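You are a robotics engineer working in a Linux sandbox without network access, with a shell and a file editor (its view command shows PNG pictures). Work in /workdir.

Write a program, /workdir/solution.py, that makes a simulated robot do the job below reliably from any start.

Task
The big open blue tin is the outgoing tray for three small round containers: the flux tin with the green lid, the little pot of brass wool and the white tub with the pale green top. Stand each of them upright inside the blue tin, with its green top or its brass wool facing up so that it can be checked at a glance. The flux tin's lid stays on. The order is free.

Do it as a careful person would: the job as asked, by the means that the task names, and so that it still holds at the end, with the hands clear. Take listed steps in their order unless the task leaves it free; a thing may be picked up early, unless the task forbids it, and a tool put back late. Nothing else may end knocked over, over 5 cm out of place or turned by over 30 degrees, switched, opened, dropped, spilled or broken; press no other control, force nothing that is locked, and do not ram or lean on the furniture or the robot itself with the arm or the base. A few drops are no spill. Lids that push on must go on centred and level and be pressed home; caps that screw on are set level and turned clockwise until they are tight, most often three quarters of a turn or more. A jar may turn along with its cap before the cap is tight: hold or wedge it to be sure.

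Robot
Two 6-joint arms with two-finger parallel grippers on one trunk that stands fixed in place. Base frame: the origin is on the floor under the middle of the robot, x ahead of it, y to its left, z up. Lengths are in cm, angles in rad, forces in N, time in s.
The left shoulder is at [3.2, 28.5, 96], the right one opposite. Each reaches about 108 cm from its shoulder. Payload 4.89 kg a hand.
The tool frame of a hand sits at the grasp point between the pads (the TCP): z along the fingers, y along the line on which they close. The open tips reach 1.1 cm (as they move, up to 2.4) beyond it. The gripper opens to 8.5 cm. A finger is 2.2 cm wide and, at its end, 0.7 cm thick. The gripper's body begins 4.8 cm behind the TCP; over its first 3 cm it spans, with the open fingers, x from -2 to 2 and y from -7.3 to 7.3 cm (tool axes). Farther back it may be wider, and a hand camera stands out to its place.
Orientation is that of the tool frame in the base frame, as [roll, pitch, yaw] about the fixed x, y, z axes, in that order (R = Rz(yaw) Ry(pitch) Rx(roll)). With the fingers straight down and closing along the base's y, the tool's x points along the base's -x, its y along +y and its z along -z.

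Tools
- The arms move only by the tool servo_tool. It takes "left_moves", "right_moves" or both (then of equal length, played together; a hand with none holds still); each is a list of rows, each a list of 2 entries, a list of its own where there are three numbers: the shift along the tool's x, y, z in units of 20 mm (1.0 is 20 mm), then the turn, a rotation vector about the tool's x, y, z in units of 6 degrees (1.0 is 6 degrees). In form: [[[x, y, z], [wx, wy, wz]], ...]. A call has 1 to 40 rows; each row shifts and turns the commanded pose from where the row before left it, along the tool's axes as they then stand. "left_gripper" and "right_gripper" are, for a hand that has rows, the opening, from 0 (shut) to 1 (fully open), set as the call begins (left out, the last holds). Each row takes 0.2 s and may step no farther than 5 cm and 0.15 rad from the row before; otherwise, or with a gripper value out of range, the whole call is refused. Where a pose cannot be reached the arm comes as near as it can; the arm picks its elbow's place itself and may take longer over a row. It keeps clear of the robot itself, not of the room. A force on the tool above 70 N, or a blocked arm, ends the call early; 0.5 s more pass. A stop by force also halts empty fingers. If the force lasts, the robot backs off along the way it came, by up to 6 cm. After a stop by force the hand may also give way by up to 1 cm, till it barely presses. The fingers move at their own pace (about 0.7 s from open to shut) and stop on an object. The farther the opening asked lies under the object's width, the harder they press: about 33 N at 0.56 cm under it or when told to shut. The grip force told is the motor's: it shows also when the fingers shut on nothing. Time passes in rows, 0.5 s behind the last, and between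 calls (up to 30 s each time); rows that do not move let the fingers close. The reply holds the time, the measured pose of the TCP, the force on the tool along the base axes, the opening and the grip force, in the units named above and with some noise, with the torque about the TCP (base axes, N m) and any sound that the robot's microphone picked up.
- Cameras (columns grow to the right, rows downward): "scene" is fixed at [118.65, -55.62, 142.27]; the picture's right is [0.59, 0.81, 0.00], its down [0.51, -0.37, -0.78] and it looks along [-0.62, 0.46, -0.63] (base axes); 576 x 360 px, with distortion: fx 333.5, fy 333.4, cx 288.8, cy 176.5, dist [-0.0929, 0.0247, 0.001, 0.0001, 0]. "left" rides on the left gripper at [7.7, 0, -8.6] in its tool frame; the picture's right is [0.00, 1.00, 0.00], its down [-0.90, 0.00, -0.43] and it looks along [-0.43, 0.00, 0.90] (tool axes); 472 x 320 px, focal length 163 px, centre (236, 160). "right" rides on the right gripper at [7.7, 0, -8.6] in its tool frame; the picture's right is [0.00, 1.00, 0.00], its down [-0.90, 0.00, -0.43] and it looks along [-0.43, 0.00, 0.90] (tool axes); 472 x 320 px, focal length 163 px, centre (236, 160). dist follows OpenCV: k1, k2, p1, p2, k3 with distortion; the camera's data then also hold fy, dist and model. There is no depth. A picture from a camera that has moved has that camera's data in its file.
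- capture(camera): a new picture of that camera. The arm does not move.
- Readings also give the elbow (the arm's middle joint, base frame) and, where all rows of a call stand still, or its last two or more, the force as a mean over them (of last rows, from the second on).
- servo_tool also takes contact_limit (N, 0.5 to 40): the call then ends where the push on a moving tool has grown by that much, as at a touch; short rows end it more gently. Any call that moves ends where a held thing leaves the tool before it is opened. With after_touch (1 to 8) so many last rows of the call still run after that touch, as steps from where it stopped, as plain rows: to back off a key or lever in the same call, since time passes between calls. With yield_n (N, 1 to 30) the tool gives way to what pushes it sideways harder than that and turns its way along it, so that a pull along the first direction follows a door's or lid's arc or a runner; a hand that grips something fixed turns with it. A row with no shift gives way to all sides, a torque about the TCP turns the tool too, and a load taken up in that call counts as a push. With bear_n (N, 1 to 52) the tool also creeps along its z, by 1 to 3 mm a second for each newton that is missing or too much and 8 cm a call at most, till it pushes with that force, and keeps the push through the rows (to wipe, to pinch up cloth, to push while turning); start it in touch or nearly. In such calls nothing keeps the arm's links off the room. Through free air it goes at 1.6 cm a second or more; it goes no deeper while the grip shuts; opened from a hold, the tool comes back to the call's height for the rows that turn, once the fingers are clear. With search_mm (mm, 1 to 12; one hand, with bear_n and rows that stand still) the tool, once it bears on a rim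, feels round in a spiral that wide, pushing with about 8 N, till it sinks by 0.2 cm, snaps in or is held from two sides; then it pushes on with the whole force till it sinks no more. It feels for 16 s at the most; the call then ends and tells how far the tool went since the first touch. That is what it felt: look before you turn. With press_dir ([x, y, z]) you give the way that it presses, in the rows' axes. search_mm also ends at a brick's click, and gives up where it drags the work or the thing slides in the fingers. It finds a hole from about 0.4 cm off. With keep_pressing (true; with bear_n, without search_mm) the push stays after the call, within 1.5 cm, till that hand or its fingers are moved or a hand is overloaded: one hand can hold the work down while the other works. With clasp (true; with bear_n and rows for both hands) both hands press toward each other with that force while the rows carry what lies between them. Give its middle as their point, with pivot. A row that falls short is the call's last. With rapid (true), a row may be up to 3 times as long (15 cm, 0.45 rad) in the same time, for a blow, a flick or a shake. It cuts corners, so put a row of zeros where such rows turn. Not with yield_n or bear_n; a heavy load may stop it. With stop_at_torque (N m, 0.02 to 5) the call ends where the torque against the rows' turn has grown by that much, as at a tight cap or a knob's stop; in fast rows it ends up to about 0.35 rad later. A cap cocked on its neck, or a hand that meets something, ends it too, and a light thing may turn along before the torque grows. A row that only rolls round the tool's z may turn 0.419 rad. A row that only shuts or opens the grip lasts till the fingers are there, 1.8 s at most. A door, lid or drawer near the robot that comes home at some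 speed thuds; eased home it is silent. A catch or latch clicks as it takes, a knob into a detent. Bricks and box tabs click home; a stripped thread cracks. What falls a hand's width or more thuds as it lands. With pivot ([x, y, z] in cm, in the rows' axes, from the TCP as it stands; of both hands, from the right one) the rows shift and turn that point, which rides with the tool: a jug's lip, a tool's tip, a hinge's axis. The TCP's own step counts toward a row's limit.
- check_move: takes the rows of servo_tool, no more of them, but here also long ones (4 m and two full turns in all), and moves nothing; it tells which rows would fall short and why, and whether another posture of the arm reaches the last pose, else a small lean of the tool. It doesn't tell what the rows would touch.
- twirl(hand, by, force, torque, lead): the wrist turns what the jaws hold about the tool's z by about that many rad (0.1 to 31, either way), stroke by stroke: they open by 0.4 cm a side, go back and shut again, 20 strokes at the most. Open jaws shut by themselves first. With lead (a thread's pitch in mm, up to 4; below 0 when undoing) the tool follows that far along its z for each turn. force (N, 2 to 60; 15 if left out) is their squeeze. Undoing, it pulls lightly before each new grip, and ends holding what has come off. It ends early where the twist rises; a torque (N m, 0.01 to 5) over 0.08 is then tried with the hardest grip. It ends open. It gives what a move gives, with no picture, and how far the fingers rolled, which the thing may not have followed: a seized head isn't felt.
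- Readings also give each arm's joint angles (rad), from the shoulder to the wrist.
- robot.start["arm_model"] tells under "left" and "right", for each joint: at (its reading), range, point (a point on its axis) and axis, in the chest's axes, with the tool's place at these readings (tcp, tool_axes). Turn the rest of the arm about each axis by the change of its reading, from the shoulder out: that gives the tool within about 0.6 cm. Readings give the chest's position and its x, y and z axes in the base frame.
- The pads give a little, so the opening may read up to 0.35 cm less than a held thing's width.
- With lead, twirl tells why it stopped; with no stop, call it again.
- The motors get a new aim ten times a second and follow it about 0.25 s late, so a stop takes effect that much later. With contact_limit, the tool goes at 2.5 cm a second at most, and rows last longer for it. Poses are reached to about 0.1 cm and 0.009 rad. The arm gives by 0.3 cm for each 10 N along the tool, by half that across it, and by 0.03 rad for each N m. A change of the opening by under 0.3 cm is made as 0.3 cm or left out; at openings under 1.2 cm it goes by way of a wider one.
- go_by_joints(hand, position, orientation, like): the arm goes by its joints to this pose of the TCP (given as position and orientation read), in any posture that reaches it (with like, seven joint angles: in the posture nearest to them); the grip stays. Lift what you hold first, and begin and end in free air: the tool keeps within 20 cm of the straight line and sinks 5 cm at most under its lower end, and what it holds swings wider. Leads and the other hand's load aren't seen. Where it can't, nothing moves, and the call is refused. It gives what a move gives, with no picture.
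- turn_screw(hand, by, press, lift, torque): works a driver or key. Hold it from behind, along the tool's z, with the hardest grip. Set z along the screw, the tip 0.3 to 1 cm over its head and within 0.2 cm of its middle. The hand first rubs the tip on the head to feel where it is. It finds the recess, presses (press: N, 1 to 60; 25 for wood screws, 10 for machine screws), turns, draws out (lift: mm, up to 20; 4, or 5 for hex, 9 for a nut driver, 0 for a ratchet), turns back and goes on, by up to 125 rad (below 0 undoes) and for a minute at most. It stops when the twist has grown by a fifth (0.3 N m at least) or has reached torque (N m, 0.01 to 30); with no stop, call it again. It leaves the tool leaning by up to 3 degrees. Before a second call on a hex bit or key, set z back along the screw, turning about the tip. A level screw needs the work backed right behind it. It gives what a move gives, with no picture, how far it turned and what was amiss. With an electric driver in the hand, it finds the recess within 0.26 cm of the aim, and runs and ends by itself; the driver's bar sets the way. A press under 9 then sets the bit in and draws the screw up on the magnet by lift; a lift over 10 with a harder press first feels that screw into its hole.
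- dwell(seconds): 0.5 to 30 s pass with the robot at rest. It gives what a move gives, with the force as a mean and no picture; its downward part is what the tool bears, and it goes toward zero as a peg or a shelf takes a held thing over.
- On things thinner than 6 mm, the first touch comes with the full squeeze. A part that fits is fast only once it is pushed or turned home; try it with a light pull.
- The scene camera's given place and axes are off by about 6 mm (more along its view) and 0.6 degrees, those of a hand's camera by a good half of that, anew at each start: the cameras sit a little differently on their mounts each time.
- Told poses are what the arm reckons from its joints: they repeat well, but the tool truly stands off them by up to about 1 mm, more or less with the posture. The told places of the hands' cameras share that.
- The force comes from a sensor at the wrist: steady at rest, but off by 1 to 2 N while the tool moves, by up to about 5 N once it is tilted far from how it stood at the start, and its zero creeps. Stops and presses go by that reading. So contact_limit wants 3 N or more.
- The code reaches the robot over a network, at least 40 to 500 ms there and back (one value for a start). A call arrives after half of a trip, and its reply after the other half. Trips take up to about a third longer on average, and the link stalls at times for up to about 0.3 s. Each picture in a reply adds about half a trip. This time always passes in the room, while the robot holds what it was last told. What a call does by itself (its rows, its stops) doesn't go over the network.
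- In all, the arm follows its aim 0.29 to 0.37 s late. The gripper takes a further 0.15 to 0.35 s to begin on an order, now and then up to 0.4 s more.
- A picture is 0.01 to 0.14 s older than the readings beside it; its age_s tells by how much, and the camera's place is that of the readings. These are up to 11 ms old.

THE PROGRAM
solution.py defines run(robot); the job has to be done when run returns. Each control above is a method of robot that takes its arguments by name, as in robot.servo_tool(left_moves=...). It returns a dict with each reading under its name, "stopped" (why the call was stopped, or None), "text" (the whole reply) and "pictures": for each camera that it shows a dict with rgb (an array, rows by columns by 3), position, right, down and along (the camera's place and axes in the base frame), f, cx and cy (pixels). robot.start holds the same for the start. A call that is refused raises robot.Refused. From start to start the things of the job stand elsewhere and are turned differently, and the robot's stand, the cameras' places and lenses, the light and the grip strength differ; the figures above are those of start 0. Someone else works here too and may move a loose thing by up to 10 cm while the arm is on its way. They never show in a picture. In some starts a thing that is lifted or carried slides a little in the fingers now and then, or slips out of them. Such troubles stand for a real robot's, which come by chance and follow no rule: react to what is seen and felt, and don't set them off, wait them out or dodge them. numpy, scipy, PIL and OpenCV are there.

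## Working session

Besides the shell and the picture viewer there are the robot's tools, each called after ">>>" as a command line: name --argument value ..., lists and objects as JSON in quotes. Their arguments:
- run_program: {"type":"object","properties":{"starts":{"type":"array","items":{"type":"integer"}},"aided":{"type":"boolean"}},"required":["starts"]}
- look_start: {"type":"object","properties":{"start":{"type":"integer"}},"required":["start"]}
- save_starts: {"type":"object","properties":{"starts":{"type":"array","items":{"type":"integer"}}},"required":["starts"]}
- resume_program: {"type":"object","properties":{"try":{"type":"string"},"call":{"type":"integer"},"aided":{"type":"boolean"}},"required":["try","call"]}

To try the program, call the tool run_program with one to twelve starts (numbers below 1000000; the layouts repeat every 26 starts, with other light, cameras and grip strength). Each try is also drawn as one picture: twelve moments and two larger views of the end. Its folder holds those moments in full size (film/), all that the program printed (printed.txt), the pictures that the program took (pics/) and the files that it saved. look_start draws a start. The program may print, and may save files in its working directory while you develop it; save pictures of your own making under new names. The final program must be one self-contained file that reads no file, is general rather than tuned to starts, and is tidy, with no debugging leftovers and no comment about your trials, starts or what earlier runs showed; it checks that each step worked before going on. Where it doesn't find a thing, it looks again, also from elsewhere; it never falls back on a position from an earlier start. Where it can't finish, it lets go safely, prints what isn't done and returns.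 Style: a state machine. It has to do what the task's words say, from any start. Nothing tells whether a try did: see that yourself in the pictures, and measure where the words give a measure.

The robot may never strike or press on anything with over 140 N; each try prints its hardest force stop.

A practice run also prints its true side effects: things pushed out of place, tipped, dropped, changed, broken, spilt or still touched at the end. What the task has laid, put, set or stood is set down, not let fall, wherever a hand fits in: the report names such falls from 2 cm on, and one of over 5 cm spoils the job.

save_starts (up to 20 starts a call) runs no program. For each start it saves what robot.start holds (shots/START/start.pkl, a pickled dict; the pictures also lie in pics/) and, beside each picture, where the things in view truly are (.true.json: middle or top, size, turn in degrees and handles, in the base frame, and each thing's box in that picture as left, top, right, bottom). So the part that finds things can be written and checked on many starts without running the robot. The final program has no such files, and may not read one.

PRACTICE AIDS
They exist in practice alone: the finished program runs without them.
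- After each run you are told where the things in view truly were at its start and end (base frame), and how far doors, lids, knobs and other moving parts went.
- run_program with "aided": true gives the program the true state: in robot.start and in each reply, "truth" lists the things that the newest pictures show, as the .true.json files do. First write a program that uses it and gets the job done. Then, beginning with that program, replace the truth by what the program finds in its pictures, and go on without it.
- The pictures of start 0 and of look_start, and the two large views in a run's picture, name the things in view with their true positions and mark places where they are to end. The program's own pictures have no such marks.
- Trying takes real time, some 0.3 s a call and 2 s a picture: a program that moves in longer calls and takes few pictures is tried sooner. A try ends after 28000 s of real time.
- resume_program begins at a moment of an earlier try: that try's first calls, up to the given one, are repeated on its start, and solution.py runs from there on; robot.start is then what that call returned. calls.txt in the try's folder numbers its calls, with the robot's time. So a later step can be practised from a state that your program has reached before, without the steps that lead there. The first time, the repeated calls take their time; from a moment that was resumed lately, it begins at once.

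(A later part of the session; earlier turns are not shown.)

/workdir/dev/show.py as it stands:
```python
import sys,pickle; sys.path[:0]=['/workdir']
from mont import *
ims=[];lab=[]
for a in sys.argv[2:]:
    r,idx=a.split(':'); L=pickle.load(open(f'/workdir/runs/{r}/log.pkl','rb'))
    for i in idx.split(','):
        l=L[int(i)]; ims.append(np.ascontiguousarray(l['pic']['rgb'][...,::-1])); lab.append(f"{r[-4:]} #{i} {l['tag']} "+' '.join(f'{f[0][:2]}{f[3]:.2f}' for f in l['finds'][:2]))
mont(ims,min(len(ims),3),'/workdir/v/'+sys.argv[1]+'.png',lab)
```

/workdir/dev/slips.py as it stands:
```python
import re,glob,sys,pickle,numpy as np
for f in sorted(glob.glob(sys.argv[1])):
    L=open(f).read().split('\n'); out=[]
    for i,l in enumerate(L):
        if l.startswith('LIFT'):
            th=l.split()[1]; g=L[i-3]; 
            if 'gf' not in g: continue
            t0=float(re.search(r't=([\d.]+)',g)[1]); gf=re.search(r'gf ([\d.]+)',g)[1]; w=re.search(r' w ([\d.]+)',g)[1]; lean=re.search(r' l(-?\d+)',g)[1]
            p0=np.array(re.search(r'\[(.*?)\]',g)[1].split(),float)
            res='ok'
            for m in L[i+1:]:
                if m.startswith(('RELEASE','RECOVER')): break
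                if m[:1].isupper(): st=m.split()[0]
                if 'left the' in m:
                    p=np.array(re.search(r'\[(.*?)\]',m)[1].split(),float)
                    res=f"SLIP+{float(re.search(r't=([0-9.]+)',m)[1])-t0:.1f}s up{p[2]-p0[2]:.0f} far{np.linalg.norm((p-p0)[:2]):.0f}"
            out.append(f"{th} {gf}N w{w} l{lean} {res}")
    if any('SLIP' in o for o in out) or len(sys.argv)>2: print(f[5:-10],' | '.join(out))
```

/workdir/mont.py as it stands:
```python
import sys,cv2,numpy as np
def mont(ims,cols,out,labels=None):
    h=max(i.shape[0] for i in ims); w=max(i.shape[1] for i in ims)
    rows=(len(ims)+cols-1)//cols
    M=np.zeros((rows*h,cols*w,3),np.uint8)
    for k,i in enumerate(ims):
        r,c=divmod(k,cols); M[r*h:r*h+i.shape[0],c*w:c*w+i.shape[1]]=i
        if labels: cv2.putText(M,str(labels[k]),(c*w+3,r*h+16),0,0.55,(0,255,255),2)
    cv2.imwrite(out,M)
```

>>> run_program --starts '[61,48,55,62,63,64,65,66,67,68]' --aided true

```text
start 61: the program ran to its end; ended at 153 s after 81 calls; force stops 0; side effects: none; picture: runs/013_start61/film.png
truly, at the start (base frame, cm): flux tin middle [89.8, -16.3, 76.9], turned -45.0 degrees; spares tin middle [68.9, -12.4, 80.2], turned -41.0 degrees; brass wool tip cleaner middle [59.9, 10.5, 77.2], turned -83.0 degrees; tub of degreasing paste middle [95.7, -40.4, 77.2], turned -35.0 degrees; brass wool middle [59.9, 10.5, 78.1], slid to -0.0 (shut 0.0, open 1.1); black meter lead middle [63.0, 25.3, 76.3]; red meter lead middle [74.2, 11.1, 76.3]; voltmeter dial middle [73.3, 23.8, 79.3], turned to 0.0 degrees (shut 0.0, open 90.0); six volt battery middle [50.9, 36.1, 81.3], turned -48.0 degrees; blue voltmeter middle [74.2, 24.7, 77.4], turned -45.0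 degrees; red meter probe middle [79.4, 19.3, 76.6], turned -135.0 degrees; six volt battery middle [55.4, 40.0, 81.3], turned -44.0 degrees; flux tin lid middle [89.8, -16.3, 77.6], turned -45.0 degrees; black meter clip middle [71.7, 32.8, 76.6], turned -45.0 degrees; six volt battery middle [60.0, 44.0, 81.3], turned -40.0 degrees
truly, at the end (base frame, cm): flux tin middle [63.7, -12.7, 77.3], turned 81.0 degrees; spares tin middle [68.9, -12.4, 80.2], turned -42.0 degrees; brass wool tip cleaner middle [70.3, -17.5, 77.6], turned 21.0 degrees; tub of degreasing paste middle [70.8, -9.1, 77.6], turned -61.0 degrees; six volt battery middle [50.9, 36.1, 81.3], turned -48.0 degrees; six volt battery middle [55.4, 40.0, 81.3], turned -44.0 degrees; six volt battery middle [60.0, 44.0, 81.3], turned -40.0 degrees; black meter lead middle [63.0, 25.3, 76.3]; flux tin lid middle [63.7, -12.7, 78.0], turned 81.0 degrees; black meter clip middle [71.7, 32.8, 76.6], turned -45.0 degrees; voltmeter dial middle [73.3, 23.8, 79.3], turned to 0.0 degrees (shut 0.0, open 90.0); brass wool middle [70.3, -17.5, 78.5], slid to -0.0 (shut 0.0, open 1.1); blue voltmeter middle [74.2, 24.7, 77.4], turned -45.0 degrees
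truly, parts that move: brass wool slides from 0 (shut) to 11 (open) mm: -0 at the start, -0 to -0 on the way, -0 at the end; voltmeter dial turns from 0 (shut) to 90 (open) degrees: 0 at the start, 0 to 0 on the way, 0 at the end; new power switch button slides from 0 (shut) to 3 (open) mm: -0 at the start, -0 to -0 on the way, -0 at the end; torch slider slides from 0 (shut) to 7 (open) mm: 0 at the start, 0 to 0 on the way, 0 at the end; worn power switch button slides from 0 (shut) to 3 (open) mm: -0 at the start, -0 to -0 on the way, -0 at the end
surv insp OK OK h OK choo fini

start 48: the program ran to its end; ended at 204 s after 121 calls; force stops 0; side effects: none; picture: runs/013_start48/film.png
truly, at the start (base frame, cm): flux tin middle [86.3, -12.7, 76.9], turned -45.0 degrees; spares tin middle [59.7, 2.8, 80.2], turned -61.0 degrees; brass wool tip cleaner middle [46.8, 17.0, 77.2], turned 176.0 degrees; tub of degreasing paste middle [89.6, -36.5, 77.2], turned 179.0 degrees; brass wool middle [46.8, 17.0, 78.1], slid to -0.0 (shut 0.0, open 1.1); black meter lead middle [59.5, 28.9, 76.3]; voltmeter dial middle [69.7, 27.3, 79.3], turned to 0.0 degrees (shut 0.0, open 90.0); red meter lead middle [70.7, 14.6, 76.3]; six volt battery middle [47.4, 39.6, 81.3], turned -48.0 degrees; blue voltmeter middle [70.7, 28.3, 77.4], turned -45.0 degrees; red meter probe middle [75.9, 22.9, 76.6], turned -135.0 degrees; six volt battery middle [51.9, 43.6, 81.3], turned -44.0 degrees; black meter clip middle [68.2, 36.4, 76.6], turned -45.0 degrees; six volt battery middle [56.4, 47.5, 81.3], turned -40.0 degrees; flux tin lid middle [86.3, -12.7, 77.6], turned -45.0 degrees
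truly, at the end (base frame, cm): spares tin middle [59.7, 2.8, 80.2], turned -61.0 degrees; brass wool tip cleaner middle [62.8, -1.5, 77.6], turned -116.0 degrees; tub of degreasing paste middle [60.4, 6.5, 77.6], turned 148.0 degrees; six volt battery middle [47.4, 39.6, 81.3], turned -48.0 degrees; six volt battery middle [51.9, 43.6, 81.3], turned -44.0 degrees; six volt battery middle [56.4, 47.5, 81.3], turned -40.0 degrees; black meter lead middle [59.5, 28.9, 76.3]; voltmeter dial middle [69.7, 27.3, 79.3], turned to 0.0 degrees (shut 0.0, open 90.0); black meter clip middle [68.2, 36.4, 76.6], turned -45.0 degrees; blue voltmeter middle [70.7, 28.3, 77.4], turned -45.0 degrees; flux tin lid middle [55.0, 0.8, 78.0], turned 83.0 degrees; red meter lead middle [70.7, 14.6, 76.3]; red meter probe middle [75.9, 22.9, 76.6], turned -135.0 degrees; bulb cap middle [81.7, 45.6, 84.9], turned -45.0 degrees; brass wool middle [62.8, -1.5, 78.5], slid to -0.0 (shut 0.0, open 1.1)
truly, parts that move: brass wool slides from 0 (shut) to 11 (open) mm: -0 at the start, -0 to -0 on the way, -0 at the end; voltmeter dial turns from 0 (shut) to 90 (open) degrees: 0 at the start, 0 to 0 on the way, 0 at the end; new power switch button slides from 0 (shut) to 3 (open) mm: -0 at the start, -0 to -0 on the way, -0 at the end
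The pot of brass wool slipped out of the fingers.
The flux tin slipped out of the fingers.
surv insp G reco sear OK h OK h G reco sear OK choo fini

start 55: the program ran to its end; ended at 199 s after 101 calls; force stops 0; side effects: none; picture: runs/013_start55/film.png
truly, at the start (base frame, cm): flux tin middle [93.3, -12.7, 76.9], turned -45.0 degrees; spares tin middle [69.5, -2.1, 80.2], turned -138.0 degrees; brass wool tip cleaner middle [54.0, 21.1, 77.2], turned 1.0 degrees; tub of degreasing paste middle [99.5, -22.3, 77.2], turned -113.0 degrees; brass wool middle [54.0, 21.1, 78.1], slid to -0.0 (shut 0.0, open 1.1); six volt battery middle [54.4, 39.6, 81.3], turned -48.0 degrees; black meter lead middle [66.6, 28.8, 76.3]; six volt battery middle [59.0, 43.6, 81.3], turned -44.0 degrees; voltmeter dial middle [76.8, 27.3, 79.3], turned to 0.0 degrees (shut 0.0, open 90.0); six volt battery middle [63.5, 47.5, 81.3], turned -40.0 degrees; blue voltmeter middle [77.8, 28.3, 77.4], turned -45.0 degrees; black meter clip middle [75.3, 36.4, 76.6], turned -45.0 degrees; red meter lead middle [77.7, 14.6, 76.3]; red meter probe middle [83.0, 22.9, 76.6], turned -135.0 degrees; bulb cap middle [88.7, 45.6, 84.9], turned -45.0 degrees; flux tin lid middle [93.3, -12.7, 77.6], turned -45.0 degrees
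truly, at the end (base frame, cm): flux tin middle [64.6, -3.6, 77.3], turned 80.0 degrees; spares tin middle [69.5, -2.1, 80.2], turned -138.0 degrees; brass wool tip cleaner middle [72.3, -6.6, 77.6], turned 117.0 degrees; tub of degreasing paste middle [70.6, 2.1, 77.6], turned -103.0 degrees; six volt battery middle [54.4, 39.6, 81.3], turned -48.0 degrees; six volt battery middle [59.0, 43.6, 81.3], turned -44.0 degrees; six volt battery middle [63.5, 47.5, 81.3], turned -40.0 degrees; black meter lead middle [66.6, 28.8, 76.3]; voltmeter dial middle [76.8, 27.3, 79.3], turned to 0.0 degrees (shut 0.0, open 90.0); black meter clip middle [75.3, 36.4, 76.6], turned -45.0 degrees; blue voltmeter middle [77.8, 28.3, 77.4], turned -45.0 degrees; flux tin lid middle [64.6, -3.6, 78.0], turned 80.0 degrees
truly, parts that move: brass wool slides from 0 (shut) to 11 (open) mm: -0 at the start, -0 to -0 on the way, -0 at the end; voltmeter dial turns from 0 (shut) to 90 (open) degrees: 0 at the start, 0 to 0 on the way, 0 at the end; new power switch button slides from 0 (shut) to 3 (open) mm: -0 at the start, -0 to -0 on the way, -0 at the end; worn power switch button slides from 0 (shut) to 3 (open) mm: -0 at the start, -0 to -0 on the way, -0 at the end
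The pot of brass wool slipped out of the fingers.
surv insp h G carr reco sear OK OK OK choo fini

start 62: the program ran to its end; ended at 203 s after 109 calls; force stops 0; side effects: none; picture: runs/013_start62/film.png
truly, at the start (base frame, cm): flux tin middle [86.3, -12.7, 76.9], turned -45.0 degrees; spares tin middle [60.5, -2.2, 80.2], turned 132.0 degrees; brass wool tip cleaner middle [35.2, 12.6, 77.2], turned 80.0 degrees; tub of degreasing paste middle [83.7, -27.7, 77.2], turned -131.0 degrees; black meter lead middle [59.5, 28.9, 76.3]; six volt battery middle [47.4, 39.6, 81.3], turned -48.0 degrees; voltmeter dial middle [69.7, 27.3, 79.3], turned to 0.0 degrees (shut 0.0, open 90.0); brass wool middle [35.2, 12.6, 78.1], slid to -0.0 (shut 0.0, open 1.1); six volt battery middle [51.9, 43.6, 81.3], turned -44.0 degrees; blue voltmeter middle [70.7, 28.3, 77.4], turned -45.0 degrees; red meter lead middle [70.7, 14.6, 76.3]; red meter probe middle [75.9, 22.9, 76.6], turned -135.0 degrees; black meter clip middle [68.2, 36.4, 76.6], turned -45.0 degrees; six volt battery middle [56.4, 47.5, 81.3], turned -40.0 degrees; flux tin lid middle [86.3, -12.7, 77.6], turned -45.0 degrees
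truly, at the end (base frame, cm): spares tin middle [60.5, -2.2, 80.2], turned 132.0 degrees; brass wool tip cleaner middle [63.9, -5.7, 77.6], turned -137.0 degrees; tub of degreasing paste middle [56.6, -1.8, 77.6], turned -91.0 degrees; six volt battery middle [47.4, 39.6, 81.3], turned -48.0 degrees; six volt battery middle [51.9, 43.6, 81.3], turned -44.0 degrees; black meter lead middle [59.5, 28.9, 76.3]; voltmeter dial middle [69.7, 27.3, 79.3], turned to 0.0 degrees (shut 0.0, open 90.0); black meter clip middle [68.2, 36.4, 76.6], turned -45.0 degrees; blue voltmeter middle [70.7, 28.3, 77.4], turned -45.0 degrees; brass wool middle [63.9, -5.7, 78.5], slid to -0.0 (shut 0.0, open 1.1); red meter lead middle [70.7, 14.6, 76.3]; red meter probe middle [75.9, 22.9, 76.6], turned -135.0 degrees; flux tin lid middle [63.3, 2.5, 78.0], turned -105.0 degrees
truly, parts that move: voltmeter dial turns from 0 (shut) to 90 (open) degrees: 0 at the start, 0 to 0 on the way, 0 at the end; brass wool slides from 0 (shut) to 11 (open) mm: -0 at the start, -0 to -0 on the way, -0 at the end; new power switch button slides from 0 (shut) to 3 (open) mm: -0 at the start, -0 to -0 on the way, -0 at the end
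The pot of brass wool slipped out of the fingers.
surv insp h d G carr reco sear OK h OK OK choo fini

start 63: the program ran to its end; ended at 163 s after 83 calls; force stops 0; side effects: none; picture: runs/013_start63/film.png
truly, at the start (base frame, cm): flux tin middle [100.4, -12.7, 76.9], turned -45.0 degrees; spares tin middle [71.0, -0.7, 80.2], turned -134.0 degrees; brass wool tip cleaner middle [61.1, 13.7, 77.2], turned -146.0 degrees; tub of degreasing paste middle [110.2, -34.6, 77.2], turned 39.0 degrees; six volt battery middle [61.5, 39.6, 81.3], turned -48.0 degrees; brass wool middle [61.1, 13.7, 78.1], slid to -0.0 (shut 0.0, open 1.1); six volt battery middle [66.0, 43.6, 81.3], turned -44.0 degrees; black meter lead middle [73.6, 28.8, 76.3]; voltmeter dial middle [83.9, 27.3, 79.3], turned to 0.0 degrees (shut 0.0, open 90.0); six volt battery middle [70.6, 47.5, 81.3], turned -40.0 degrees; blue voltmeter middle [84.9, 28.3, 77.4], turned -45.0 degrees; black meter clip middle [82.3, 36.4, 76.6], turned -45.0 degrees; red meter lead middle [84.8, 14.6, 76.3]; red meter probe middle [90.0, 22.9, 76.6], turned -135.0 degrees; bulb cap middle [100.3, 41.1, 84.9], turned -45.0 degrees
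truly, at the end (base frame, cm): flux tin middle [75.9, 2.5, 77.3], turned -65.0 degrees; spares tin middle [71.0, -0.7, 80.2], turned -134.0 degrees; brass wool tip cleaner middle [73.0, -5.1, 77.6], turned -92.0 degrees; tub of degreasing paste middle [66.9, 2.0, 77.6], turned 174.0 degrees; six volt battery middle [61.5, 39.6, 81.3], turned -48.0 degrees; six volt battery middle [66.0, 43.6, 81.3], turned -44.0 degrees; six volt battery middle [70.6, 47.5, 81.3], turned -40.0 degrees; black meter lead middle [73.6, 28.8, 76.3]
truly, parts that move: brass wool slides from 0 (shut) to 11 (open) mm: -0 at the start, -0 to -0 on the way, -0 at the end; voltmeter dial turns from 0 (shut) to 90 (open) degrees: 0 at the start, 0 to 0 on the way, 0 at the end; new power switch button slides from 0 (shut) to 3 (open) mm: -0 at the start, -0 to -0 on the way, -0 at the end; power strip switch turns from -12 (shut) to 12 (open) degrees: 12 at the start, 12 to 12 on the way, 12 at the end; soldering iron switch turns from -12 (shut) to 12 (open) degrees: -12 at the start, -12 to -12 on the way, -12 at the end; torch slider slides from 0 (shut) to 7 (open) mm: 0 at the start, 0 to 0 on the way, 0 at the end; worn power switch button slides from 0 (shut) to 3 (open) mm: -0 at the start, -0 to -0 on the way, -0 at the end
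surv insp OK h OK OK choo fini

start 64: the program ran to its end; ended at 449 s after 197 calls; force stops 0; side effects: none; picture: runs/013_start64/film.png
truly, at the start (base frame, cm): flux tin middle [89.8, -16.3, 76.9], turned -45.0 degrees; spares tin middle [65.6, -8.8, 80.2], turned -121.0 degrees; brass wool tip cleaner middle [40.7, 7.5, 77.2], turned 121.0 degrees; tub of degreasing paste middle [100.3, -38.0, 77.2], turned 9.0 degrees; brass wool middle [40.7, 7.5, 78.1], slid to -0.0 (shut 0.0, open 1.1); red meter lead middle [74.2, 11.1, 76.3]; black meter lead middle [63.0, 25.3, 76.3]; voltmeter dial middle [73.3, 23.8, 79.3], turned to 0.0 degrees (shut 0.0, open 90.0); blue voltmeter middle [74.2, 24.7, 77.4], turned -45.0 degrees; six volt battery middle [50.9, 36.1, 81.3], turned -48.0 degrees; red meter probe middle [79.4, 19.3, 76.6], turned -135.0 degrees; six volt battery middle [55.4, 40.0, 81.3], turned -44.0 degrees; black meter clip middle [71.7, 32.8, 76.6], turned -45.0 degrees; six volt battery middle [60.0, 44.0, 81.3], turned -40.0 degrees
truly, at the end (base frame, cm): spares tin middle [65.6, -8.8, 80.2], turned -121.0 degrees; brass wool tip cleaner middle [68.9, -12.2, 77.6], turned -104.0 degrees; tub of degreasing paste middle [100.3, -38.0, 77.2], turned 9.0 degrees; six volt battery middle [50.9, 36.1, 81.3], turned -48.0 degrees; six volt battery middle [55.4, 40.0, 81.3], turned -44.0 degrees; six volt battery middle [60.0, 44.0, 81.3], turned -40.0 degrees; black meter lead middle [63.0, 25.3, 76.3]; flux tin lid middle [61.8, -12.1, 78.0], turned -154.0 degrees; black meter clip middle [71.7, 32.8, 76.6], turned -45.0 degrees; voltmeter dial middle [73.3, 23.8, 79.3], turned to 0.0 degrees (shut 0.0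, open 90.0); brass wool middle [68.9, -12.2, 78.5], slid to -0.0 (shut 0.0, open 1.1); blue voltmeter middle [74.2, 24.7, 77.4], turned -45.0 degrees
truly, parts that move: brass wool slides from 0 (shut) to 11 (open) mm: -0 at the start, -0 to -0 on the way, -0 at the end; voltmeter dial turns from 0 (shut) to 90 (open) degrees: 0 at the start, 0 to 0 on the way, 0 at the end; new power switch button slides from 0 (shut) to 3 (open) mm: -0 at the start, -0 to -0 on the way, -0 at the end; torch slider slides from 0 (shut) to 7 (open) mm: 0 at the start, 0 to 0 on the way, 0 at the end; worn power switch button slides from 0 (shut) to 3 (open) mm: -0 at the start, -0 to -0 on the way, -0 at the end; power strip switch turns from -12 (shut) to 12 (open) degrees: 12 at the start, 12 to 12 on the way, 12 at the end; soldering iron switch turns from -12 (shut) to 12 (open) degrees: -12 at the start, -12 to -12 on the way, -12 at the end
The white tub is nowhere to be seen standing upright.
NOT done: stand the white tub in the blue tin.
surv insp OK h sear h sear h sear h sear h sear d OK choo sear h sear choo fini

start 65: the program ran to its end; ended at 425 s after 210 calls; force stops 0; side effects: tip cleaner tipped; picture: runs/013_start65/film.png
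truly, at the start (base frame, cm): flux tin middle [89.8, -16.3, 76.9], turned -45.0 degrees; spares tin middle [70.1, -6.9, 80.2], turned -31.0 degrees; brass wool tip cleaner middle [53.2, 8.8, 77.2], turned -1.0 degrees; tub of degreasing paste middle [80.4, -29.8, 77.2], turned -25.0 degrees; voltmeter dial middle [73.3, 23.8, 79.3], turned to 0.0 degrees (shut 0.0, open 90.0); black meter lead middle [63.0, 25.3, 76.3]; blue voltmeter middle [74.2, 24.7, 77.4], turned -45.0 degrees; brass wool middle [53.2, 8.8, 78.1], slid to -0.0 (shut 0.0, open 1.1); red meter lead middle [74.2, 11.1, 76.3]; red meter probe middle [79.4, 19.3, 76.6], turned -135.0 degrees; black meter clip middle [71.7, 32.8, 76.6], turned -45.0 degrees; six volt battery middle [50.9, 36.1, 81.3], turned -48.0 degrees; six volt battery middle [55.4, 40.0, 81.3], turned -44.0 degrees; six volt battery middle [60.0, 44.0, 81.3], turned -40.0 degrees; bulb cap middle [85.2, 42.1, 84.9], turned -45.0 degrees; bulb cap middle [89.7, 37.5, 84.9], turned -45.0 degrees
truly, at the end (base frame, cm): 
truly, parts that move: voltmeter dial turns from 0 (shut) to 90 (open) degrees: 0 at the start, 0 to 0 on the way, 0 at the end; brass wool slides from 0 (shut) to 11 (open) mm: -0 at the start, -0 to -0 on the way, -0 at the end; new power switch button slides from 0 (shut) to 3 (open) mm: -0 at the start, -0 to -0 on the way, -0 at the end
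The pot of brass wool slipped out of the fingers.
The pot of brass wool is nowhere to be seen standing upright.
The pot of brass wool is nowhere to be seen standing upright.
The flux tin slipped out of the fingers.
NOT done: stand the pot of brass wool in the blue tin.
surv insp h d G carr reco sear choo sear h OK G reco sear OK choo fini

start 66: the program ran to its end; ended at 214 s after 115 calls; force stops 0; side effects: none; picture: runs/013_start66/film.png
truly, at the start (base frame, cm): spares tin middle [65.8, -4.3, 80.2], turned 158.0 degrees; brass wool tip cleaner middle [46.1, 9.4, 77.2], turned 121.0 degrees; tub of degreasing paste middle [98.5, -30.7, 77.2], turned -167.0 degrees; brass wool middle [46.1, 9.4, 78.1], slid to -0.0 (shut 0.0, open 1.1); black meter lead middle [63.0, 25.3, 76.3]; six volt battery middle [50.9, 36.1, 81.3], turned -48.0 degrees; voltmeter dial middle [73.2, 23.8, 79.3], turned to 0.0 degrees (shut 0.0, open 90.0); red meter lead middle [74.2, 11.1, 76.3]; blue voltmeter middle [74.2, 24.8, 77.4], turned -45.0 degrees; six volt battery middle [55.4, 40.0, 81.3], turned -44.0 degrees; red meter probe middle [79.4, 19.4, 76.6], turned -135.0 degrees; black meter clip middle [71.7, 32.9, 76.6], turned -45.0 degrees; six volt battery middle [59.9, 44.0, 81.3], turned -40.0 degrees; flux tin lid middle [89.8, -16.2, 77.6], turned -45.0 degrees
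truly, at the end (base frame, cm): spares tin middle [65.8, -4.3, 80.2], turned 158.0 degrees; brass wool tip cleaner middle [69.6, -7.7, 77.6], turned -105.0 degrees; tub of degreasing paste middle [65.8, -0.2, 77.6], turned -148.0 degrees; six volt battery middle [50.9, 36.1, 81.3], turned -48.0 degrees; six volt battery middle [55.4, 40.0, 81.3], turned -44.0 degrees; six volt battery middle [59.9, 44.0, 81.3], turned -40.0 degrees; black meter lead middle [63.0, 25.3, 76.3]; black meter clip middle [71.7, 32.9, 76.6], turned -45.0 degrees; voltmeter dial middle [73.2, 23.8, 79.3], turned to 0.0 degrees (shut 0.0, open 90.0); flux tin lid middle [61.5, -7.4, 78.0], turned 75.0 degrees; blue voltmeter middle [74.2, 24.8, 77.4], turned -45.0 degrees; brass wool middle [69.6, -7.7, 78.5], slid to -0.0 (shut 0.0, open 1.1)
truly, parts that move: brass wool slides from 0 (shut) to 11 (open) mm: -0 at the start, -0 to -0 on the way, -0 at the end; voltmeter dial turns from 0 (shut) to 90 (open) degrees: 0 at the start, 0 to 0 on the way, 0 at the end; new power switch button slides from 0 (shut) to 3 (open) mm: -0 at the start, -0 to -0 on the way, -0 at the end; torch slider slides from 0 (shut) to 7 (open) mm: 0 at the start, 0 to 0 on the way, 0 at the end; worn power switch button slides from 0 (shut) to 3 (open) mm: -0 at the start, -0 to -0 on the way, -0 at the end; fan speed slider slides from 0 (shut) to 5 (open) mm: 0 at the start, 0 to 0 on the way, 0 at the end; power strip switch turns from -12 (shut) to 12 (open) degrees: 12 at the start, 12 to 12 on the way, 12 at the end; soldering iron switch turns from -12 (shut) to 12 (open) degrees: -12 at the start, -12 to -12 on the way, -12 at the end
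The pot of brass wool slipped out of the fingers.
The white tub slipped out of the fingers.
surv insp G reco sear OK G reco sear OK OK choo fini

start 67: the program ran to its end; ended at 166 s after 78 calls; force stops 0; side effects: none; picture: runs/013_start67/film.png
truly, at the start (base frame, cm): flux tin middle [93.3, -5.6, 76.9], turned -45.0 degrees; spares tin middle [72.4, -1.7, 80.2], turned -39.0 degrees; brass wool tip cleaner middle [62.0, 19.2, 77.2], turned 158.0 degrees; tub of degreasing paste middle [103.7, -19.4, 77.2], turned -152.0 degrees; brass wool middle [62.0, 19.2, 78.1], slid to -0.0 (shut 0.0, open 1.1); black meter lead middle [66.5, 35.9, 76.3]; red meter lead middle [77.7, 21.7, 76.3]; six volt battery middle [54.4, 46.7, 81.3], turned -48.0 degrees; voltmeter dial middle [76.8, 34.4, 79.3], turned to 0.0 degrees (shut 0.0, open 90.0); blue voltmeter middle [77.8, 35.4, 77.4], turned -45.0 degrees; red meter probe middle [83.0, 30.0, 76.6], turned -135.0 degrees; six volt battery middle [59.0, 50.7, 81.3], turned -44.0 degrees; black meter clip middle [75.3, 43.5, 76.6], turned -45.0 degrees; flux tin lid middle [93.3, -5.6, 77.6], turned -45.0 degrees; six volt battery middle [63.5, 54.6, 81.3], turned -40.0 degrees
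truly, at the end (base frame, cm): flux tin middle [67.3, -3.0, 77.3], turned 70.0 degrees; spares tin middle [72.4, -1.7, 80.2], turned -39.0 degrees; brass wool tip cleaner middle [74.6, -6.1, 77.6], turned -87.0 degrees; tub of degreasing paste middle [73.9, 2.2, 77.6], turned -97.0 degrees; six volt battery middle [54.4, 46.7, 81.3], turned -48.0 degrees; six volt battery middle [59.0, 50.7, 81.3], turned -44.0 degrees; black meter lead middle [66.5, 35.9, 76.3]; six volt battery middle [63.5, 54.6, 81.3], turned -40.0 degrees; voltmeter dial middle [76.8, 34.4, 79.3], turned to 0.0 degrees (shut 0.0, open 90.0); black meter clip middle [75.3, 43.5, 76.6], turned -45.0 degrees; blue voltmeter middle [77.8, 35.4, 77.4], turned -45.0 degrees
truly, parts that move: brass wool slides from 0 (shut) to 11 (open) mm: -0 at the start, -0 to -0 on the way, -0 at the end; voltmeter dial turns from 0 (shut) to 90 (open) degrees: 0 at the start, 0 to 0 on the way, 0 at the end; new power switch button slides from 0 (shut) to 3 (open) mm: -0 at the start, -0 to -0 on the way, -0 at the end; torch slider slides from 0 (shut) to 7 (open) mm: 0 at the start, 0 to 0 on the way, 0 at the end
surv insp OK OK OK choo fini

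start 68: the program ran to its end; ended at 155 s after 85 calls; force stops 0; side effects: none; picture: runs/013_start68/film.png
truly, at the start (base frame, cm): flux tin middle [86.3, -12.7, 76.9], turned -45.0 degrees; spares tin middle [60.9, -2.8, 80.2], turned 75.0 degrees; brass wool tip cleaner middle [48.9, 15.4, 77.2], turned -50.0 degrees; tub of degreasing paste middle [89.7, -27.6, 77.2], turned -24.0 degrees; brass wool middle [48.9, 15.4, 78.1], slid to -0.0 (shut 0.0, open 1.1); six volt battery middle [47.4, 39.6, 81.3], turned -48.0 degrees; black meter lead middle [59.5, 28.8, 76.3]; voltmeter dial middle [69.7, 27.3, 79.3], turned to 0.0 degrees (shut 0.0, open 90.0); six volt battery middle [51.9, 43.6, 81.3], turned -44.0 degrees; blue voltmeter middle [70.7, 28.3, 77.4], turned -45.0 degrees; red meter lead middle [70.7, 14.6, 76.3]; six volt battery middle [56.4, 47.5, 81.3], turned -40.0 degrees; black meter clip middle [68.2, 36.4, 76.6], turned -45.0 degrees; red meter probe middle [75.9, 22.9, 76.6], turned -135.0 degrees; flux tin lid middle [86.3, -12.7, 77.6], turned -45.0 degrees
truly, at the end (base frame, cm): flux tin middle [64.4, 1.1, 77.3], turned -120.0 degrees; spares tin middle [60.9, -2.8, 80.2], turned 75.0 degrees; brass wool tip cleaner middle [63.7, -6.8, 77.6], turned 45.0 degrees; tub of degreasing paste middle [56.7, -1.5, 77.6], turned 27.0 degrees; six volt battery middle [47.4, 39.6, 81.3], turned -48.0 degrees; six volt battery middle [51.9, 43.6, 81.3], turned -44.0 degrees; six volt battery middle [56.4, 47.5, 81.3], turned -40.0 degrees; black meter lead middle [59.5, 28.8, 76.3]; voltmeter dial middle [69.7, 27.3, 79.3], turned to 0.0 degrees (shut 0.0, open 90.0); black meter clip middle [68.2, 36.4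, 76.6], turned -45.0 degrees; blue voltmeter middle [70.7, 28.3, 77.4], turned -45.0 degrees; brass wool middle [63.7, -6.8, 78.5], slid to -0.0 (shut 0.0, open 1.1); red meter lead middle [70.7, 14.6, 76.3]; red meter probe middle [75.9, 22.9, 76.6], turned -135.0 degrees; bulb cap middle [81.7, 45.6, 84.9], turned -45.0 degrees; screw dish middle [70.0, 55.9, 78.1], turned -45.0 degrees
truly, parts that move: brass wool slides from 0 (shut) to 11 (open) mm: -0 at the start, -0 to -0 on the way, -0 at the end; voltmeter dial turns from 0 (shut) to 90 (open) degrees: 0 at the start, 0 to 0 on the way, 0 at the end; new power switch button slides from 0 (shut) to 3 (open) mm: -0 at the start, -0 to -0 on the way, -0 at the end; worn power switch button slides from 0 (shut) to 3 (open) mm: -0 at the start, -0 to -0 on the way, -0 at the end
surv insp h OK h OK OK choo fini
```

```bash
cd /workdir && awk '/^RELEASE/{f=1} f' runs/013_start64/trace.txt | cut -c1-150 | sed -n 8,50p; echo ------; awk '/^GRIP/{f=1} f' runs/013_start65/trace.txt | cut -c1-200 | sed -n 1,32p; python3 dev/slips.py 'runs/013*/trace.txt'
```

```text
     find tray within 12 score 0.60 ok [65.46 -8.67] err [-0.14  0.13] z 76.0 tilt 0
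     find pot within 7 score 0.66 ok [ 68.89 -12.09] err [-0.01  0.11] z 76.4 tilt 0
CHOOSE tray
   grasp tub right [70. 25.] (4.0, 8.5, 76.0)
HOVER tub
   left n=19 t=70.3 [ 44.94  31.94 106.13] h180 l0 slack 37.3 F [-0.3, -0.8, -0.8] w 8.53 gf 0.1 
   right n=19 t=75.0 [ 98.25 -41.56  90.62] h70 l25 slack 1.9 F [-0.3, 0.6, 0.2] w 8.53 gf 0.0 
   right n=2 t=76.2 [ 98.24 -41.56  90.57] h70 l25 slack 1.9 F [0.1, 0.3, -0.1] w 8.53 gf 0.1 
   pic 10 right
     find tub within 12 score 0.38 NO [100.12 -38.55] err [-0.18 -0.55] z 76.0 tilt 0
SEARCH tub
   right n=5 t=78.8 [ 94.44 -52.36  94.5 ] h70 l25 slack 2.8 F [0.3, 0.7, -0.3] w 8.53 gf 0.1 
   pic 11 right
     find tub within 20 score 0.08 NO [ 99.9 -38.9] err [-0.4 -0.9] z 76.0 tilt 0
     find tub within 3 score 0.00 NO [ 58.99 -21.99] err [-41.31  16.01] z 76.0 tilt 0
   right n=31 t=86.3 [ 93.19 -23.63  94.35] h-65 l25 slack 3.0 F [0.1, -0.6, 0.6] w 8.53 gf 0.1 
   pic 12 right
     find tub within 20 score 0.12 NO [ 99.9 -37.3] err [-0.4  0.7] z 76.0 tilt 0
     find tub within 3 score 0.00 NO [ 58.88 -22.1 ] err [-41.42  15.9 ] z 76.0 tilt 0
   right n=19 t=91.5 [ 80.02 -13.94  94.62] h160 l25 slack 1.0 F [0.9, 0.1, -0.4] w 8.53 gf 0.2 
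   pic 13 right
     find tub within 20 score 0.04 NO [ 63.86 -23.87] err [-36.44  14.13] z 76.0 tilt 0
     find tub within 3 score 0.00 NO [ 58.86 -22.12] err [-41.44  15.88] z 76.0 tilt 0
   right n=14 t=95.6 [68.21  6.61 94.48] h-100 l25 slack 1.9 F [0.6, -0.7, 0.3] w 8.53 gf 0.0 
   pic 14 right
     find tub within 20 score 0.05 NO [62.66 -3.47] err [-37.64  34.53] z 76.0 tilt 0
     find tub within 3 score 0.00 NO [ 58.87 -22.12] err [-41.43  15.88] z 76.0 tilt 0
   right n=14 t=99.8 [ 92.99 -23.71  94.73] h-65 l25 slack 3.1 F [-0.1, 0.2, 0.7] w 8.53 gf 0.1 
   pic 15 right
     find tub within 20 score 0.48 ok [ 99.9 -37.3] err [-0.4  0.7] z 76.0 tilt 0
CHOOSE tub
   grasp tub right [300.  25.] (4.0, 8.5, 76.0)
HOVER tub
   right n=4 t=102.0 [ 97.79 -33.81  90.46] h-60 l25 slack 2.9 F [0.2, 0.3, 0.9] w 8.53 gf 0.0 
   right n=2 t=103.2 [ 97.78 -33.81  90.41] h-60 l25 slack 2.9 F [0.2, -0.1, 0.6] w 8.53 gf 0.0 
   pic 16 right
     find tub within 12 score 0.29 NO [100.04 -37.58] err [-0.26  0.42] z 76.0 tilt 0
SEARCH tub
   right n=5 t=105.6 [ 92.19 -23.9   94.52] h-60 l25 slack 4.8 F [-0.2, -0.3, 0.4] w 8.53 gf 0.1 
   pic 17 right
     find tub within 20 score 0.11 NO [ 99.7 -37.3] err [-0.6  0.7] z 76.0 tilt 0
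     find tub within 3 score 0.00 NO [ 58.97 -22.02] err [-41.33  15.98] z 76.0 tilt 0
   right n=31 t=113.1 [ 94.54 -51.82  94.41] h70 l25 slack 2.8 F [-0.2, 1.0, -0.2] w 8.53 gf 0.1 
------
GRIP pot
   left n=1 t=40.7 [61.71 12.34 78.57] h-130 l25 slack 26.3 F [-0.9, -0.7, 1.4] w 8.53 gf 0.1 
   left n=8 t=43.0 [59.25  9.19 78.52] h-130 l25 slack 27.6 F [-0.6, -0.1, 1.1] w 8.53 gf 0.0 
   left n=2 t=45.1 [59.25  9.2  78.53] h-130 l25 slack 27.6 F [-0.8, 0.3, 1.4] w 6.11 gf 34.3 
   pic 10 left
     find pot within 3 score 0.77 ok [58.93  8.97] err [-0.27 -0.13] z 76.0 tilt 0
LIFT pot
   left n=8 t=47.5 [59.18  9.25 90.5 ] h-130 l25 slack 25.0 F [-0.8, -0.3, -0.2] w 6.11 gf 34.3 
CARRY pot
   left n=10 t=49.0 [60.47  8.14 91.35] h-100 l25 slack 29.2 F [-0.9, -1.1, 0.2] w 5.24 gf 0.0 stopped in row 5 (left hand): the held thing left the tool; the commanded pose is now the measured one he
RECOVER pot
   left n=2 t=50.5 [60.47  8.14 91.33] h-100 l25 slack 29.2 F [-0.7, -0.9, -0.1] w 4.25 gf 0.0 
   left n=2 t=52.0 [60.47  8.14 91.33] h-100 l25 slack 29.2 F [-0.7, -1.1, 0.3] w 7.13 gf 0.0 
   left n=2 t=53.5 [60.47  8.14 91.33] h-100 l25 slack 29.2 F [-0.7, -1.0, -0.1] w 8.53 gf 0.0 
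SEARCH pot
   left n=6 t=55.4 [63.13 23.44 94.54] h-100 l25 slack 29.0 F [-0.3, -2.1, 0.0] w 8.53 gf 0.0 
   pic 11 left
     find pot within 20 score 0.13 NO [64.87  4.54] err [ 5.67 -4.56] z 76.0 tilt 0
   left n=20 t=60.3 [66.98 -5.93 94.31] h115 l25 slack 1.4 F [-0.7, 3.1, 0.7] w 8.53 gf 0.0 
   pic 12 left
     find pot within 20 score 0.10 NO [64.67  5.54] err [ 5.47 -3.56] z 76.0 tilt 0
   left n=8 t=62.8 [ 62.04 -20.    94.47] h60 l25 slack 2.4 F [0.5, 1.8, -1.6] w 8.53 gf 0.0 
   pic 13 left
     find pot within 20 score 0.05 NO [ 86.46 -10.66] err [ 27.26 -19.76] z 76.0 tilt 0
   left n=23 t=68.5 [80.84  4.29 94.46] h-135 l25 slack 1.5 F [-1.3, -0.9, 1.3] w 8.53 gf 0.0 
   pic 14 left
     find pot within 20 score 0.12 NO [64.66  4.94] err [ 5.46 -4.16] z 76.0 tilt 0
   left n=6 t=70.6 [75.86  9.48 94.5 ] h-175 l25 slack 2.0 F [-1.2, 1.1, 1.8] w 8.53 gf 0.1 
   pic 15 left
     find pot within 20 score 0.13 NO [64.47  4.94] err [ 5.27 -4.16] z 76.0 tilt 0
   left n=13 t=74.1 [60.56 -7.4  94.52] h90 l25 slack 7.8 F [-0.1, 2.4, -0.1] w 8.53 gf 0.1 
   pic 16 left
013_start48 pot 37.4N w6.15 l25 SLIP+2.1s up9 far0 | pot 35.7N w6.12 l25 ok | tub 38.3N w7.95 l25 ok | flux 39.1N w5.85 l25 SLIP+1.6s up7 far0 | flux 37.3N w5.8 l25 ok
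013_start55 pot 33.2N w5.98 l25 SLIP+6.7s up14 far12 | pot 30.0N w6.19 l25 ok | tub 29.5N w7.99 l25 ok | flux 28.7N w5.75 l25 ok
013_start62 pot 25.8N w6.17 l25 SLIP+6.5s up14 far8 | pot 26.7N w6.04 l25 ok | tub 26.2N w7.95 l25 ok | flux 29.7N w5.91 l25 ok
013_start65 pot 34.3N w6.11 l25 SLIP+3.9s up13 far2 | tub 33.4N w7.9 l25 ok | flux 36.4N w5.89 l25 SLIP+2.2s up11 far0 | flux 39.5N w5.92 l25 ok
013_start66 pot 29.5N w6.01 l25 SLIP+1.8s up7 far0 | pot 29.2N w6.01 l25 ok | tub 24.7N w7.9 l25 SLIP+1.9s up7 far0 | tub 24.7N w7.87 l25 ok | flux 28.3N w5.92 l25 ok
```

```bash
cd /workdir && python3 dev/show.py a 013_start64:10,12,16 013_start65:10,11,12
```

```text
(no output)
```

View /workdir/v/a.png

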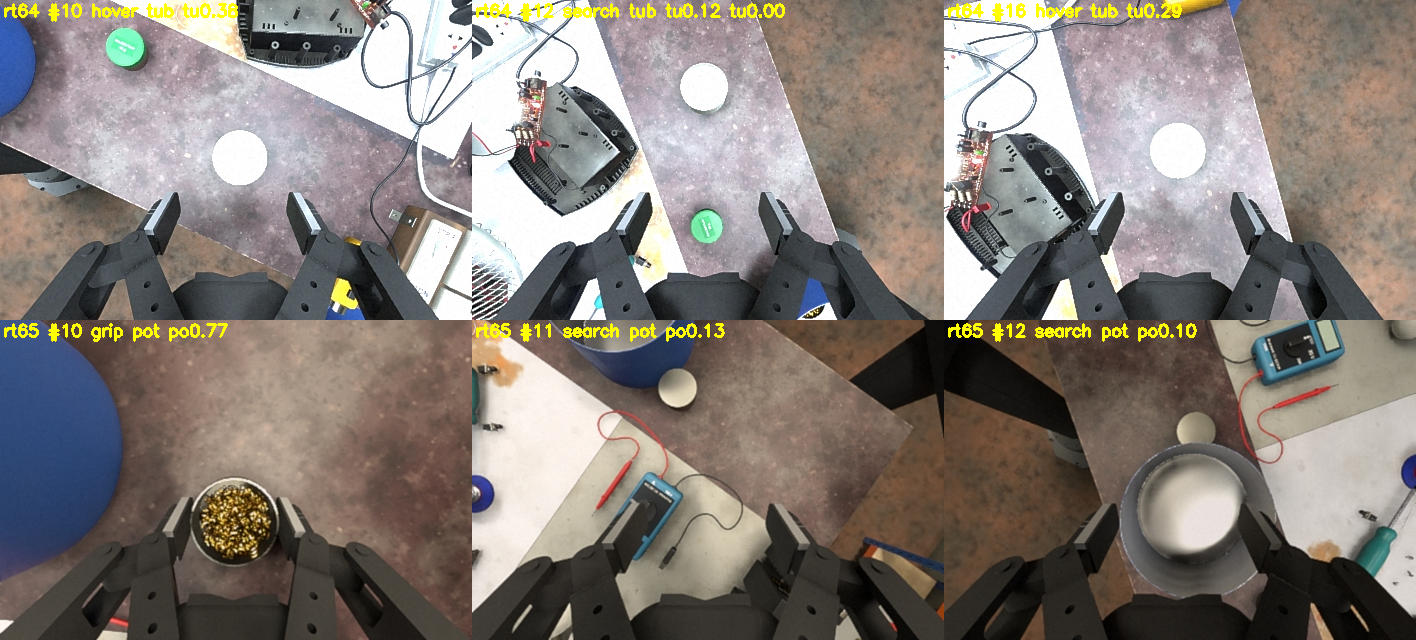

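```bash
cd /workdir && diff dev/main_noflip.py dev/main_flip.py | cut -c1-140; ls dev /tmp/*.py | head -60
```

```text
30c30
< CONTAINERS = (TUB, FLUX, POT)
---
> CONTAINERS = (POT, TUB, FLUX)
31a32
> UNDERSIDE_SURE = 0.45
60a62,68
> class Face(Enum):
>     """What to look for. A top that shines white gives the place, but does not tell which side is up."""
>     TOP = auto()
>     TOP_OR_GLARE = auto()
>     UNDERSIDE = auto()
> 
> 
133,134c141,142
< def likeness(view, thing, plan, floor, cell, allow_glare):
<     """For each place of a plan grid, how much the view looks as if the thing stood upright there."""
---
> def likeness(view, thing, face, plan, floor, cell):
>     """For each place of a plan grid, how much the view looks as if the thing stood there with that face up."""
136a145
>     blurred = cv2.GaussianBlur(tones, (0, 0), 0.15 / cell)
141a151,153
>     elif face is Face.UNDERSIDE:
>         colourless = np.nan_to_num(ramp(np.linalg.norm(blurred[..., 1:], axis=-1), 0.2, 0.12))
>         support = 0.85 * ring_mean(colourless, -1, thing.radius - 0.5, cell)
143d154
<         blurred = cv2.GaussianBlur(tones, (0, 0), 0.15 / cell)
145c156
<         if allow_glare and thing in LOOKALIKE:
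---
>         if face is Face.TOP_OR_GLARE and thing in LOOKALIKE:
154,158c165,166
< def find(view, thing, near, within, floor=BENCH, allow_glare=False):
<     """The best match for the thing round a place, other than where its lookalike matches better.
< 
<     With allow_glare a top that shines white counts too: that gives the place, but not which side is up.
<     """
---
> def find(view, thing, near, within, floor=BENCH, face=Face.TOP):
>     """The best match for the thing round a place, other than where its lookalike matches better."""
162c170
<     score = likeness(view, thing, plan, floor, cell, allow_glare) * (distance(plan, near) <= within)
---
>     score = likeness(view, thing, face, plan, floor, cell) * (distance(plan, near) <= within)
164c172
<         rival = likeness(view, LOOKALIKE[thing], plan, floor, cell, allow_glare)
---
>         rival = likeness(view, LOOKALIKE[thing], face, plan, floor, cell)
191a200
> TURNING_LEANS = np.radians([50, -40])
373c382
<     height = 0.3 + tip_reach(2 * thing.radius - 0.3) * np.cos(lean) + 1.1 * np.sin(lean)
---
>     height = 0.3 + tip_reach(2 * thing.radius - 0.3) * np.cos(lean) + 1.1 * abs(np.sin(lean))
400c409
< def plan_grasp(arm, thing, places, in_tray, barred):
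---
> def plan_grasp(arm, thing, places, floor, barred):
402c411,412
<     floor, opening = (TRAY_FLOOR, loose_opening(thing)) if in_tray else (BENCH, FULL_OPENING)
---
>     in_tray = floor > BENCH
>     opening = loose_opening(thing) if in_tray else FULL_OPENING
457a468,498
> def quarter_turns(thing, xy, heading):
>     """The poses that take and put down a container in each of two quarter turns: onto its edge, and off it."""
>     def on_edge(pose, sign):
>         offset = pose.xyz - lifted(xy, BENCH + thing.height / 2)
>         centre = Pose(lifted(xy, BENCH + thing.radius), heading, pose.lean + sign * np.pi / 2)
>         return centre.shifted(ahead=-sign * offset[2], up=sign * offset @ direction(heading))
> 
>     first, last = (holding_pose(thing, xy, heading, lean, BENCH) for lean in TURNING_LEANS)
>     return (first, on_edge(first, -1)), (on_edge(last, 1), last)
> 
> 
> def plan_turning(arm, thing, places, homes):
>     """A spot and a heading with room to turn a container over, or None.
> 
>     The bench is known to be clear between the tray and the homes, where the containers first stood.
>     """
>     others = {other: xy for other, xy in places.items() if other is not thing}
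>     lines = np.array(homes) - places[TRAY]
>     line, share, heading = (grid.ravel() for grid in np.meshgrid(
>         range(len(lines)), np.linspace(0.4, 1, 9), HEADINGS))
>     spots = places[TRAY] + lines[line] * share[:, None]
>     gap = np.min([distance(spots, xy) - thing.radius - other.radius for other, xy in others.items()], 0)
>     for lean in np.linspace(*TURNING_LEANS, 4):
>         pose = holding_pose(thing, spots, heading, lean, BENCH)
>         able = arm.reaches(pose, 1.0) & arm.reaches(pose.at_height(TRAVEL_HEIGHT), 1.0)
>         gap = np.minimum(gap, np.where(able, hand_gap(pose, FULL_OPENING, others, False), -np.inf))
>     along_line = abs(np.cos(heading - np.arctan2(lines[line, 1], lines[line, 0])))
>     index = np.argmax(np.minimum(gap, 2.0) + along_line)
>     return (spots[index], heading[index]) if gap[index] > 0.5 else None
> 
> 
478a520,521
>     SET_ASIDE = auto()
>     TURN_OVER = auto()
492,493c535,536
<         self.places = {}
<         self.stood = set()
---
>         self.places, self.homes = {}, {}
>         self.stood, self.upturned = set(), set()
495c538
<         self.grasp = self.seat = None
---
>         self.grasp = self.seat = self.turns = None
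517,518c560,565
<     def floor_at(self, xy):
<         return TRAY_FLOOR if self.in_tray(xy) else BENCH
---
>     def floor_at(self, thing, xy):
>         """The height of what the thing stands on if it is at xy: the bench, the tray or a container in the tray."""
>         if thing is TRAY or not self.in_tray(xy):
>             return BENCH
>         below = [other for other in self.stood - {thing} if distance(xy, self.places[other]) < other.radius]
>         return TRAY_FLOOR + max((other.height for other in below if thing not in self.stood), default=0)
524c571
<     def locate(self, view, thing, near, within=12.0, allow_glare=True):
---
>     def locate(self, view, thing, near, within=12.0, face=None):
526,527c573,575
<         seen = find(view, thing, near, within, BENCH if thing is TRAY else self.floor_at(near), allow_glare)
<         if seen.score < thing.sure:
---
>         face = face or (Face.UNDERSIDE if thing in self.upturned else Face.TOP_OR_GLARE)
>         seen = find(view, thing, near, within, self.floor_at(thing, near), face)
>         if seen.score < (UNDERSIDE_SURE if face is Face.UNDERSIDE else thing.sure):
529c577
<         if distance(seen.xy, self.places.get(thing, np.inf * seen.xy)) > 2 * MOVED:
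---
>         if thing in self.places and distance(seen.xy, self.places[thing]) > 2 * MOVED:
534,535c582,583
<     def locate_in_tray(self, view, thing, allow_glare=True):
<         return self.locate(view, thing, self.places[TRAY], TRAY_INSIDE - thing.radius + 0.7, allow_glare)
---
>     def locate_in_tray(self, view, thing, face=None):
>         return self.locate(view, thing, self.places[TRAY], TRAY_INSIDE - thing.radius + 0.7, face)
569a618,621
>     def turning_spot(self, arm):
>         homes = [self.homes.get(thing, xy) for thing, xy in self.places.items() if thing is not TRAY]
>         return plan_turning(arm, self.thing, self.places, homes)
> 
599c651
<                 unchecked = {thing for thing in unchecked if not self.locate_in_tray(view, thing, allow_glare=False)}
---
>                 unchecked = {thing for thing in unchecked if not self.locate_in_tray(view, thing, Face.TOP)}
616,617c668,669
<                 self.grasp = plan_grasp(arm, thing, self.places, self.in_tray(xy), self.barred_headings[thing])
<                 if self.grasp:
---
>                 self.grasp = plan_grasp(arm, thing, self.places, self.floor_at(thing, xy), self.barred_headings[thing])
>                 if self.grasp and (thing not in self.upturned or self.turning_spot(arm)):
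624,626c676,677
<     def search_spots(self):
<         """Where to look: round the last known place, in the tray, where the scene camera hints, then everywhere."""
<         yield from [self.places[thing] for thing in dict.fromkeys((self.thing, TRAY)) if thing in self.places]
---
>     def far_spots(self):
>         """Where else to look: where the scene camera hints, then all over the bench."""
631a683,688
>     def seek(self, spots, face):
>         """Look for a face of the thing round each spot, and on top of what stands in the tray."""
>         tops = [(self.places[other], other.radius) for other in self.stood]
>         return any(self.locate(view, self.thing, near, within, face)
>                    for xy in spots for view in self.views_of(xy, 2) for near, within in [(xy, 20.0), *tops])
> 
633c690
<         """Look for a thing that is not where it was expected."""
---
>         """Look for a thing that is not where it was expected; one that has been lifted may lie upside down."""
635,639c692,699
<         for xy in self.search_spots():
<             if any(self.locate(view, self.thing, xy, 20.0, False) for view in self.views_of(xy, 2)):
<                 break
<         else:
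<             print(f"The {self.thing.name} is nowhere to be seen standing upright.")
---
>         self.upturned.discard(self.thing)
>         near = [self.places[thing] for thing in dict.fromkeys((self.thing, TRAY)) if thing in self.places]
>         found = self.seek(near, Face.TOP)
>         if not found and self.thing in self.homes and self.seek(near, Face.UNDERSIDE):
>             print(f"The {self.thing.name} lies upside down.")
>             self.upturned.add(self.thing)
>         elif not found and not self.seek(self.far_spots(), Face.TOP):
>             print(f"The {self.thing.name} is nowhere to be seen.")
685a746
>                 self.homes.setdefault(self.thing, planned)
692a754,755
>         if self.thing in self.upturned:
>             return State.SET_ASIDE
752a816,842
> 
>     def set_aside(self):
>         """Set the upturned container down where the hand has room to turn it over."""
>         turning = self.turning_spot(self.arm)
>         if turning is None:
>             return State.PUT_BACK
>         pose = holding_pose(self.thing, *turning, self.grasp.lean, BENCH)
>         if not (self.arm.travel(pose.at_height(TRAVEL_HEIGHT)) and self.set_down(pose)):
>             return State.RECOVER
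>         self.turns = quarter_turns(self.thing, *turning)
>         return State.TURN_OVER
> 
>     def turn_over(self):
>         """Twice: tilt the open hand back round the container, grip, lift, tilt forward and set it down."""
>         height = BENCH + self.thing.radius + 3.5
>         for take, put in self.turns:
>             self.arm.set_opening(loose_opening(self.thing))
>             if not self.arm.move(take, contact_limit=10):
>                 break
>             self.arm.set_opening(2 * self.thing.radius - SQUEEZE)
>             swung = self.grip_is_right() and all(
>                 self.arm.move(pose.at_height(height), 1.0, contact_limit=10) for pose in (take, put))
>             if not (swung and self.set_down(put)):
>                 self.arm.feel(self.arm.pose().at_height(BENCH + self.thing.height))
>                 break
>         self.let_go()
>         return State.SEARCH
/tmp/c.py
/tmp/fp.py
/tmp/h.py
/tmp/m.py
/tmp/p.py
/tmp/pf.py
/tmp/pg.py
/tmp/r.py
/tmp/seat.py
/tmp/t.py
/tmp/tf.py
/tmp/turn.py
/tmp/under.py

dev:
base.py
cam.py
core.py
data.py
e1.py
e2.py
fault.py
main.py
main_008.py
main_012.py
main_flip.py
main_noflip.py
moves.py
show.py
slips.py
spy.py
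vis.py
```

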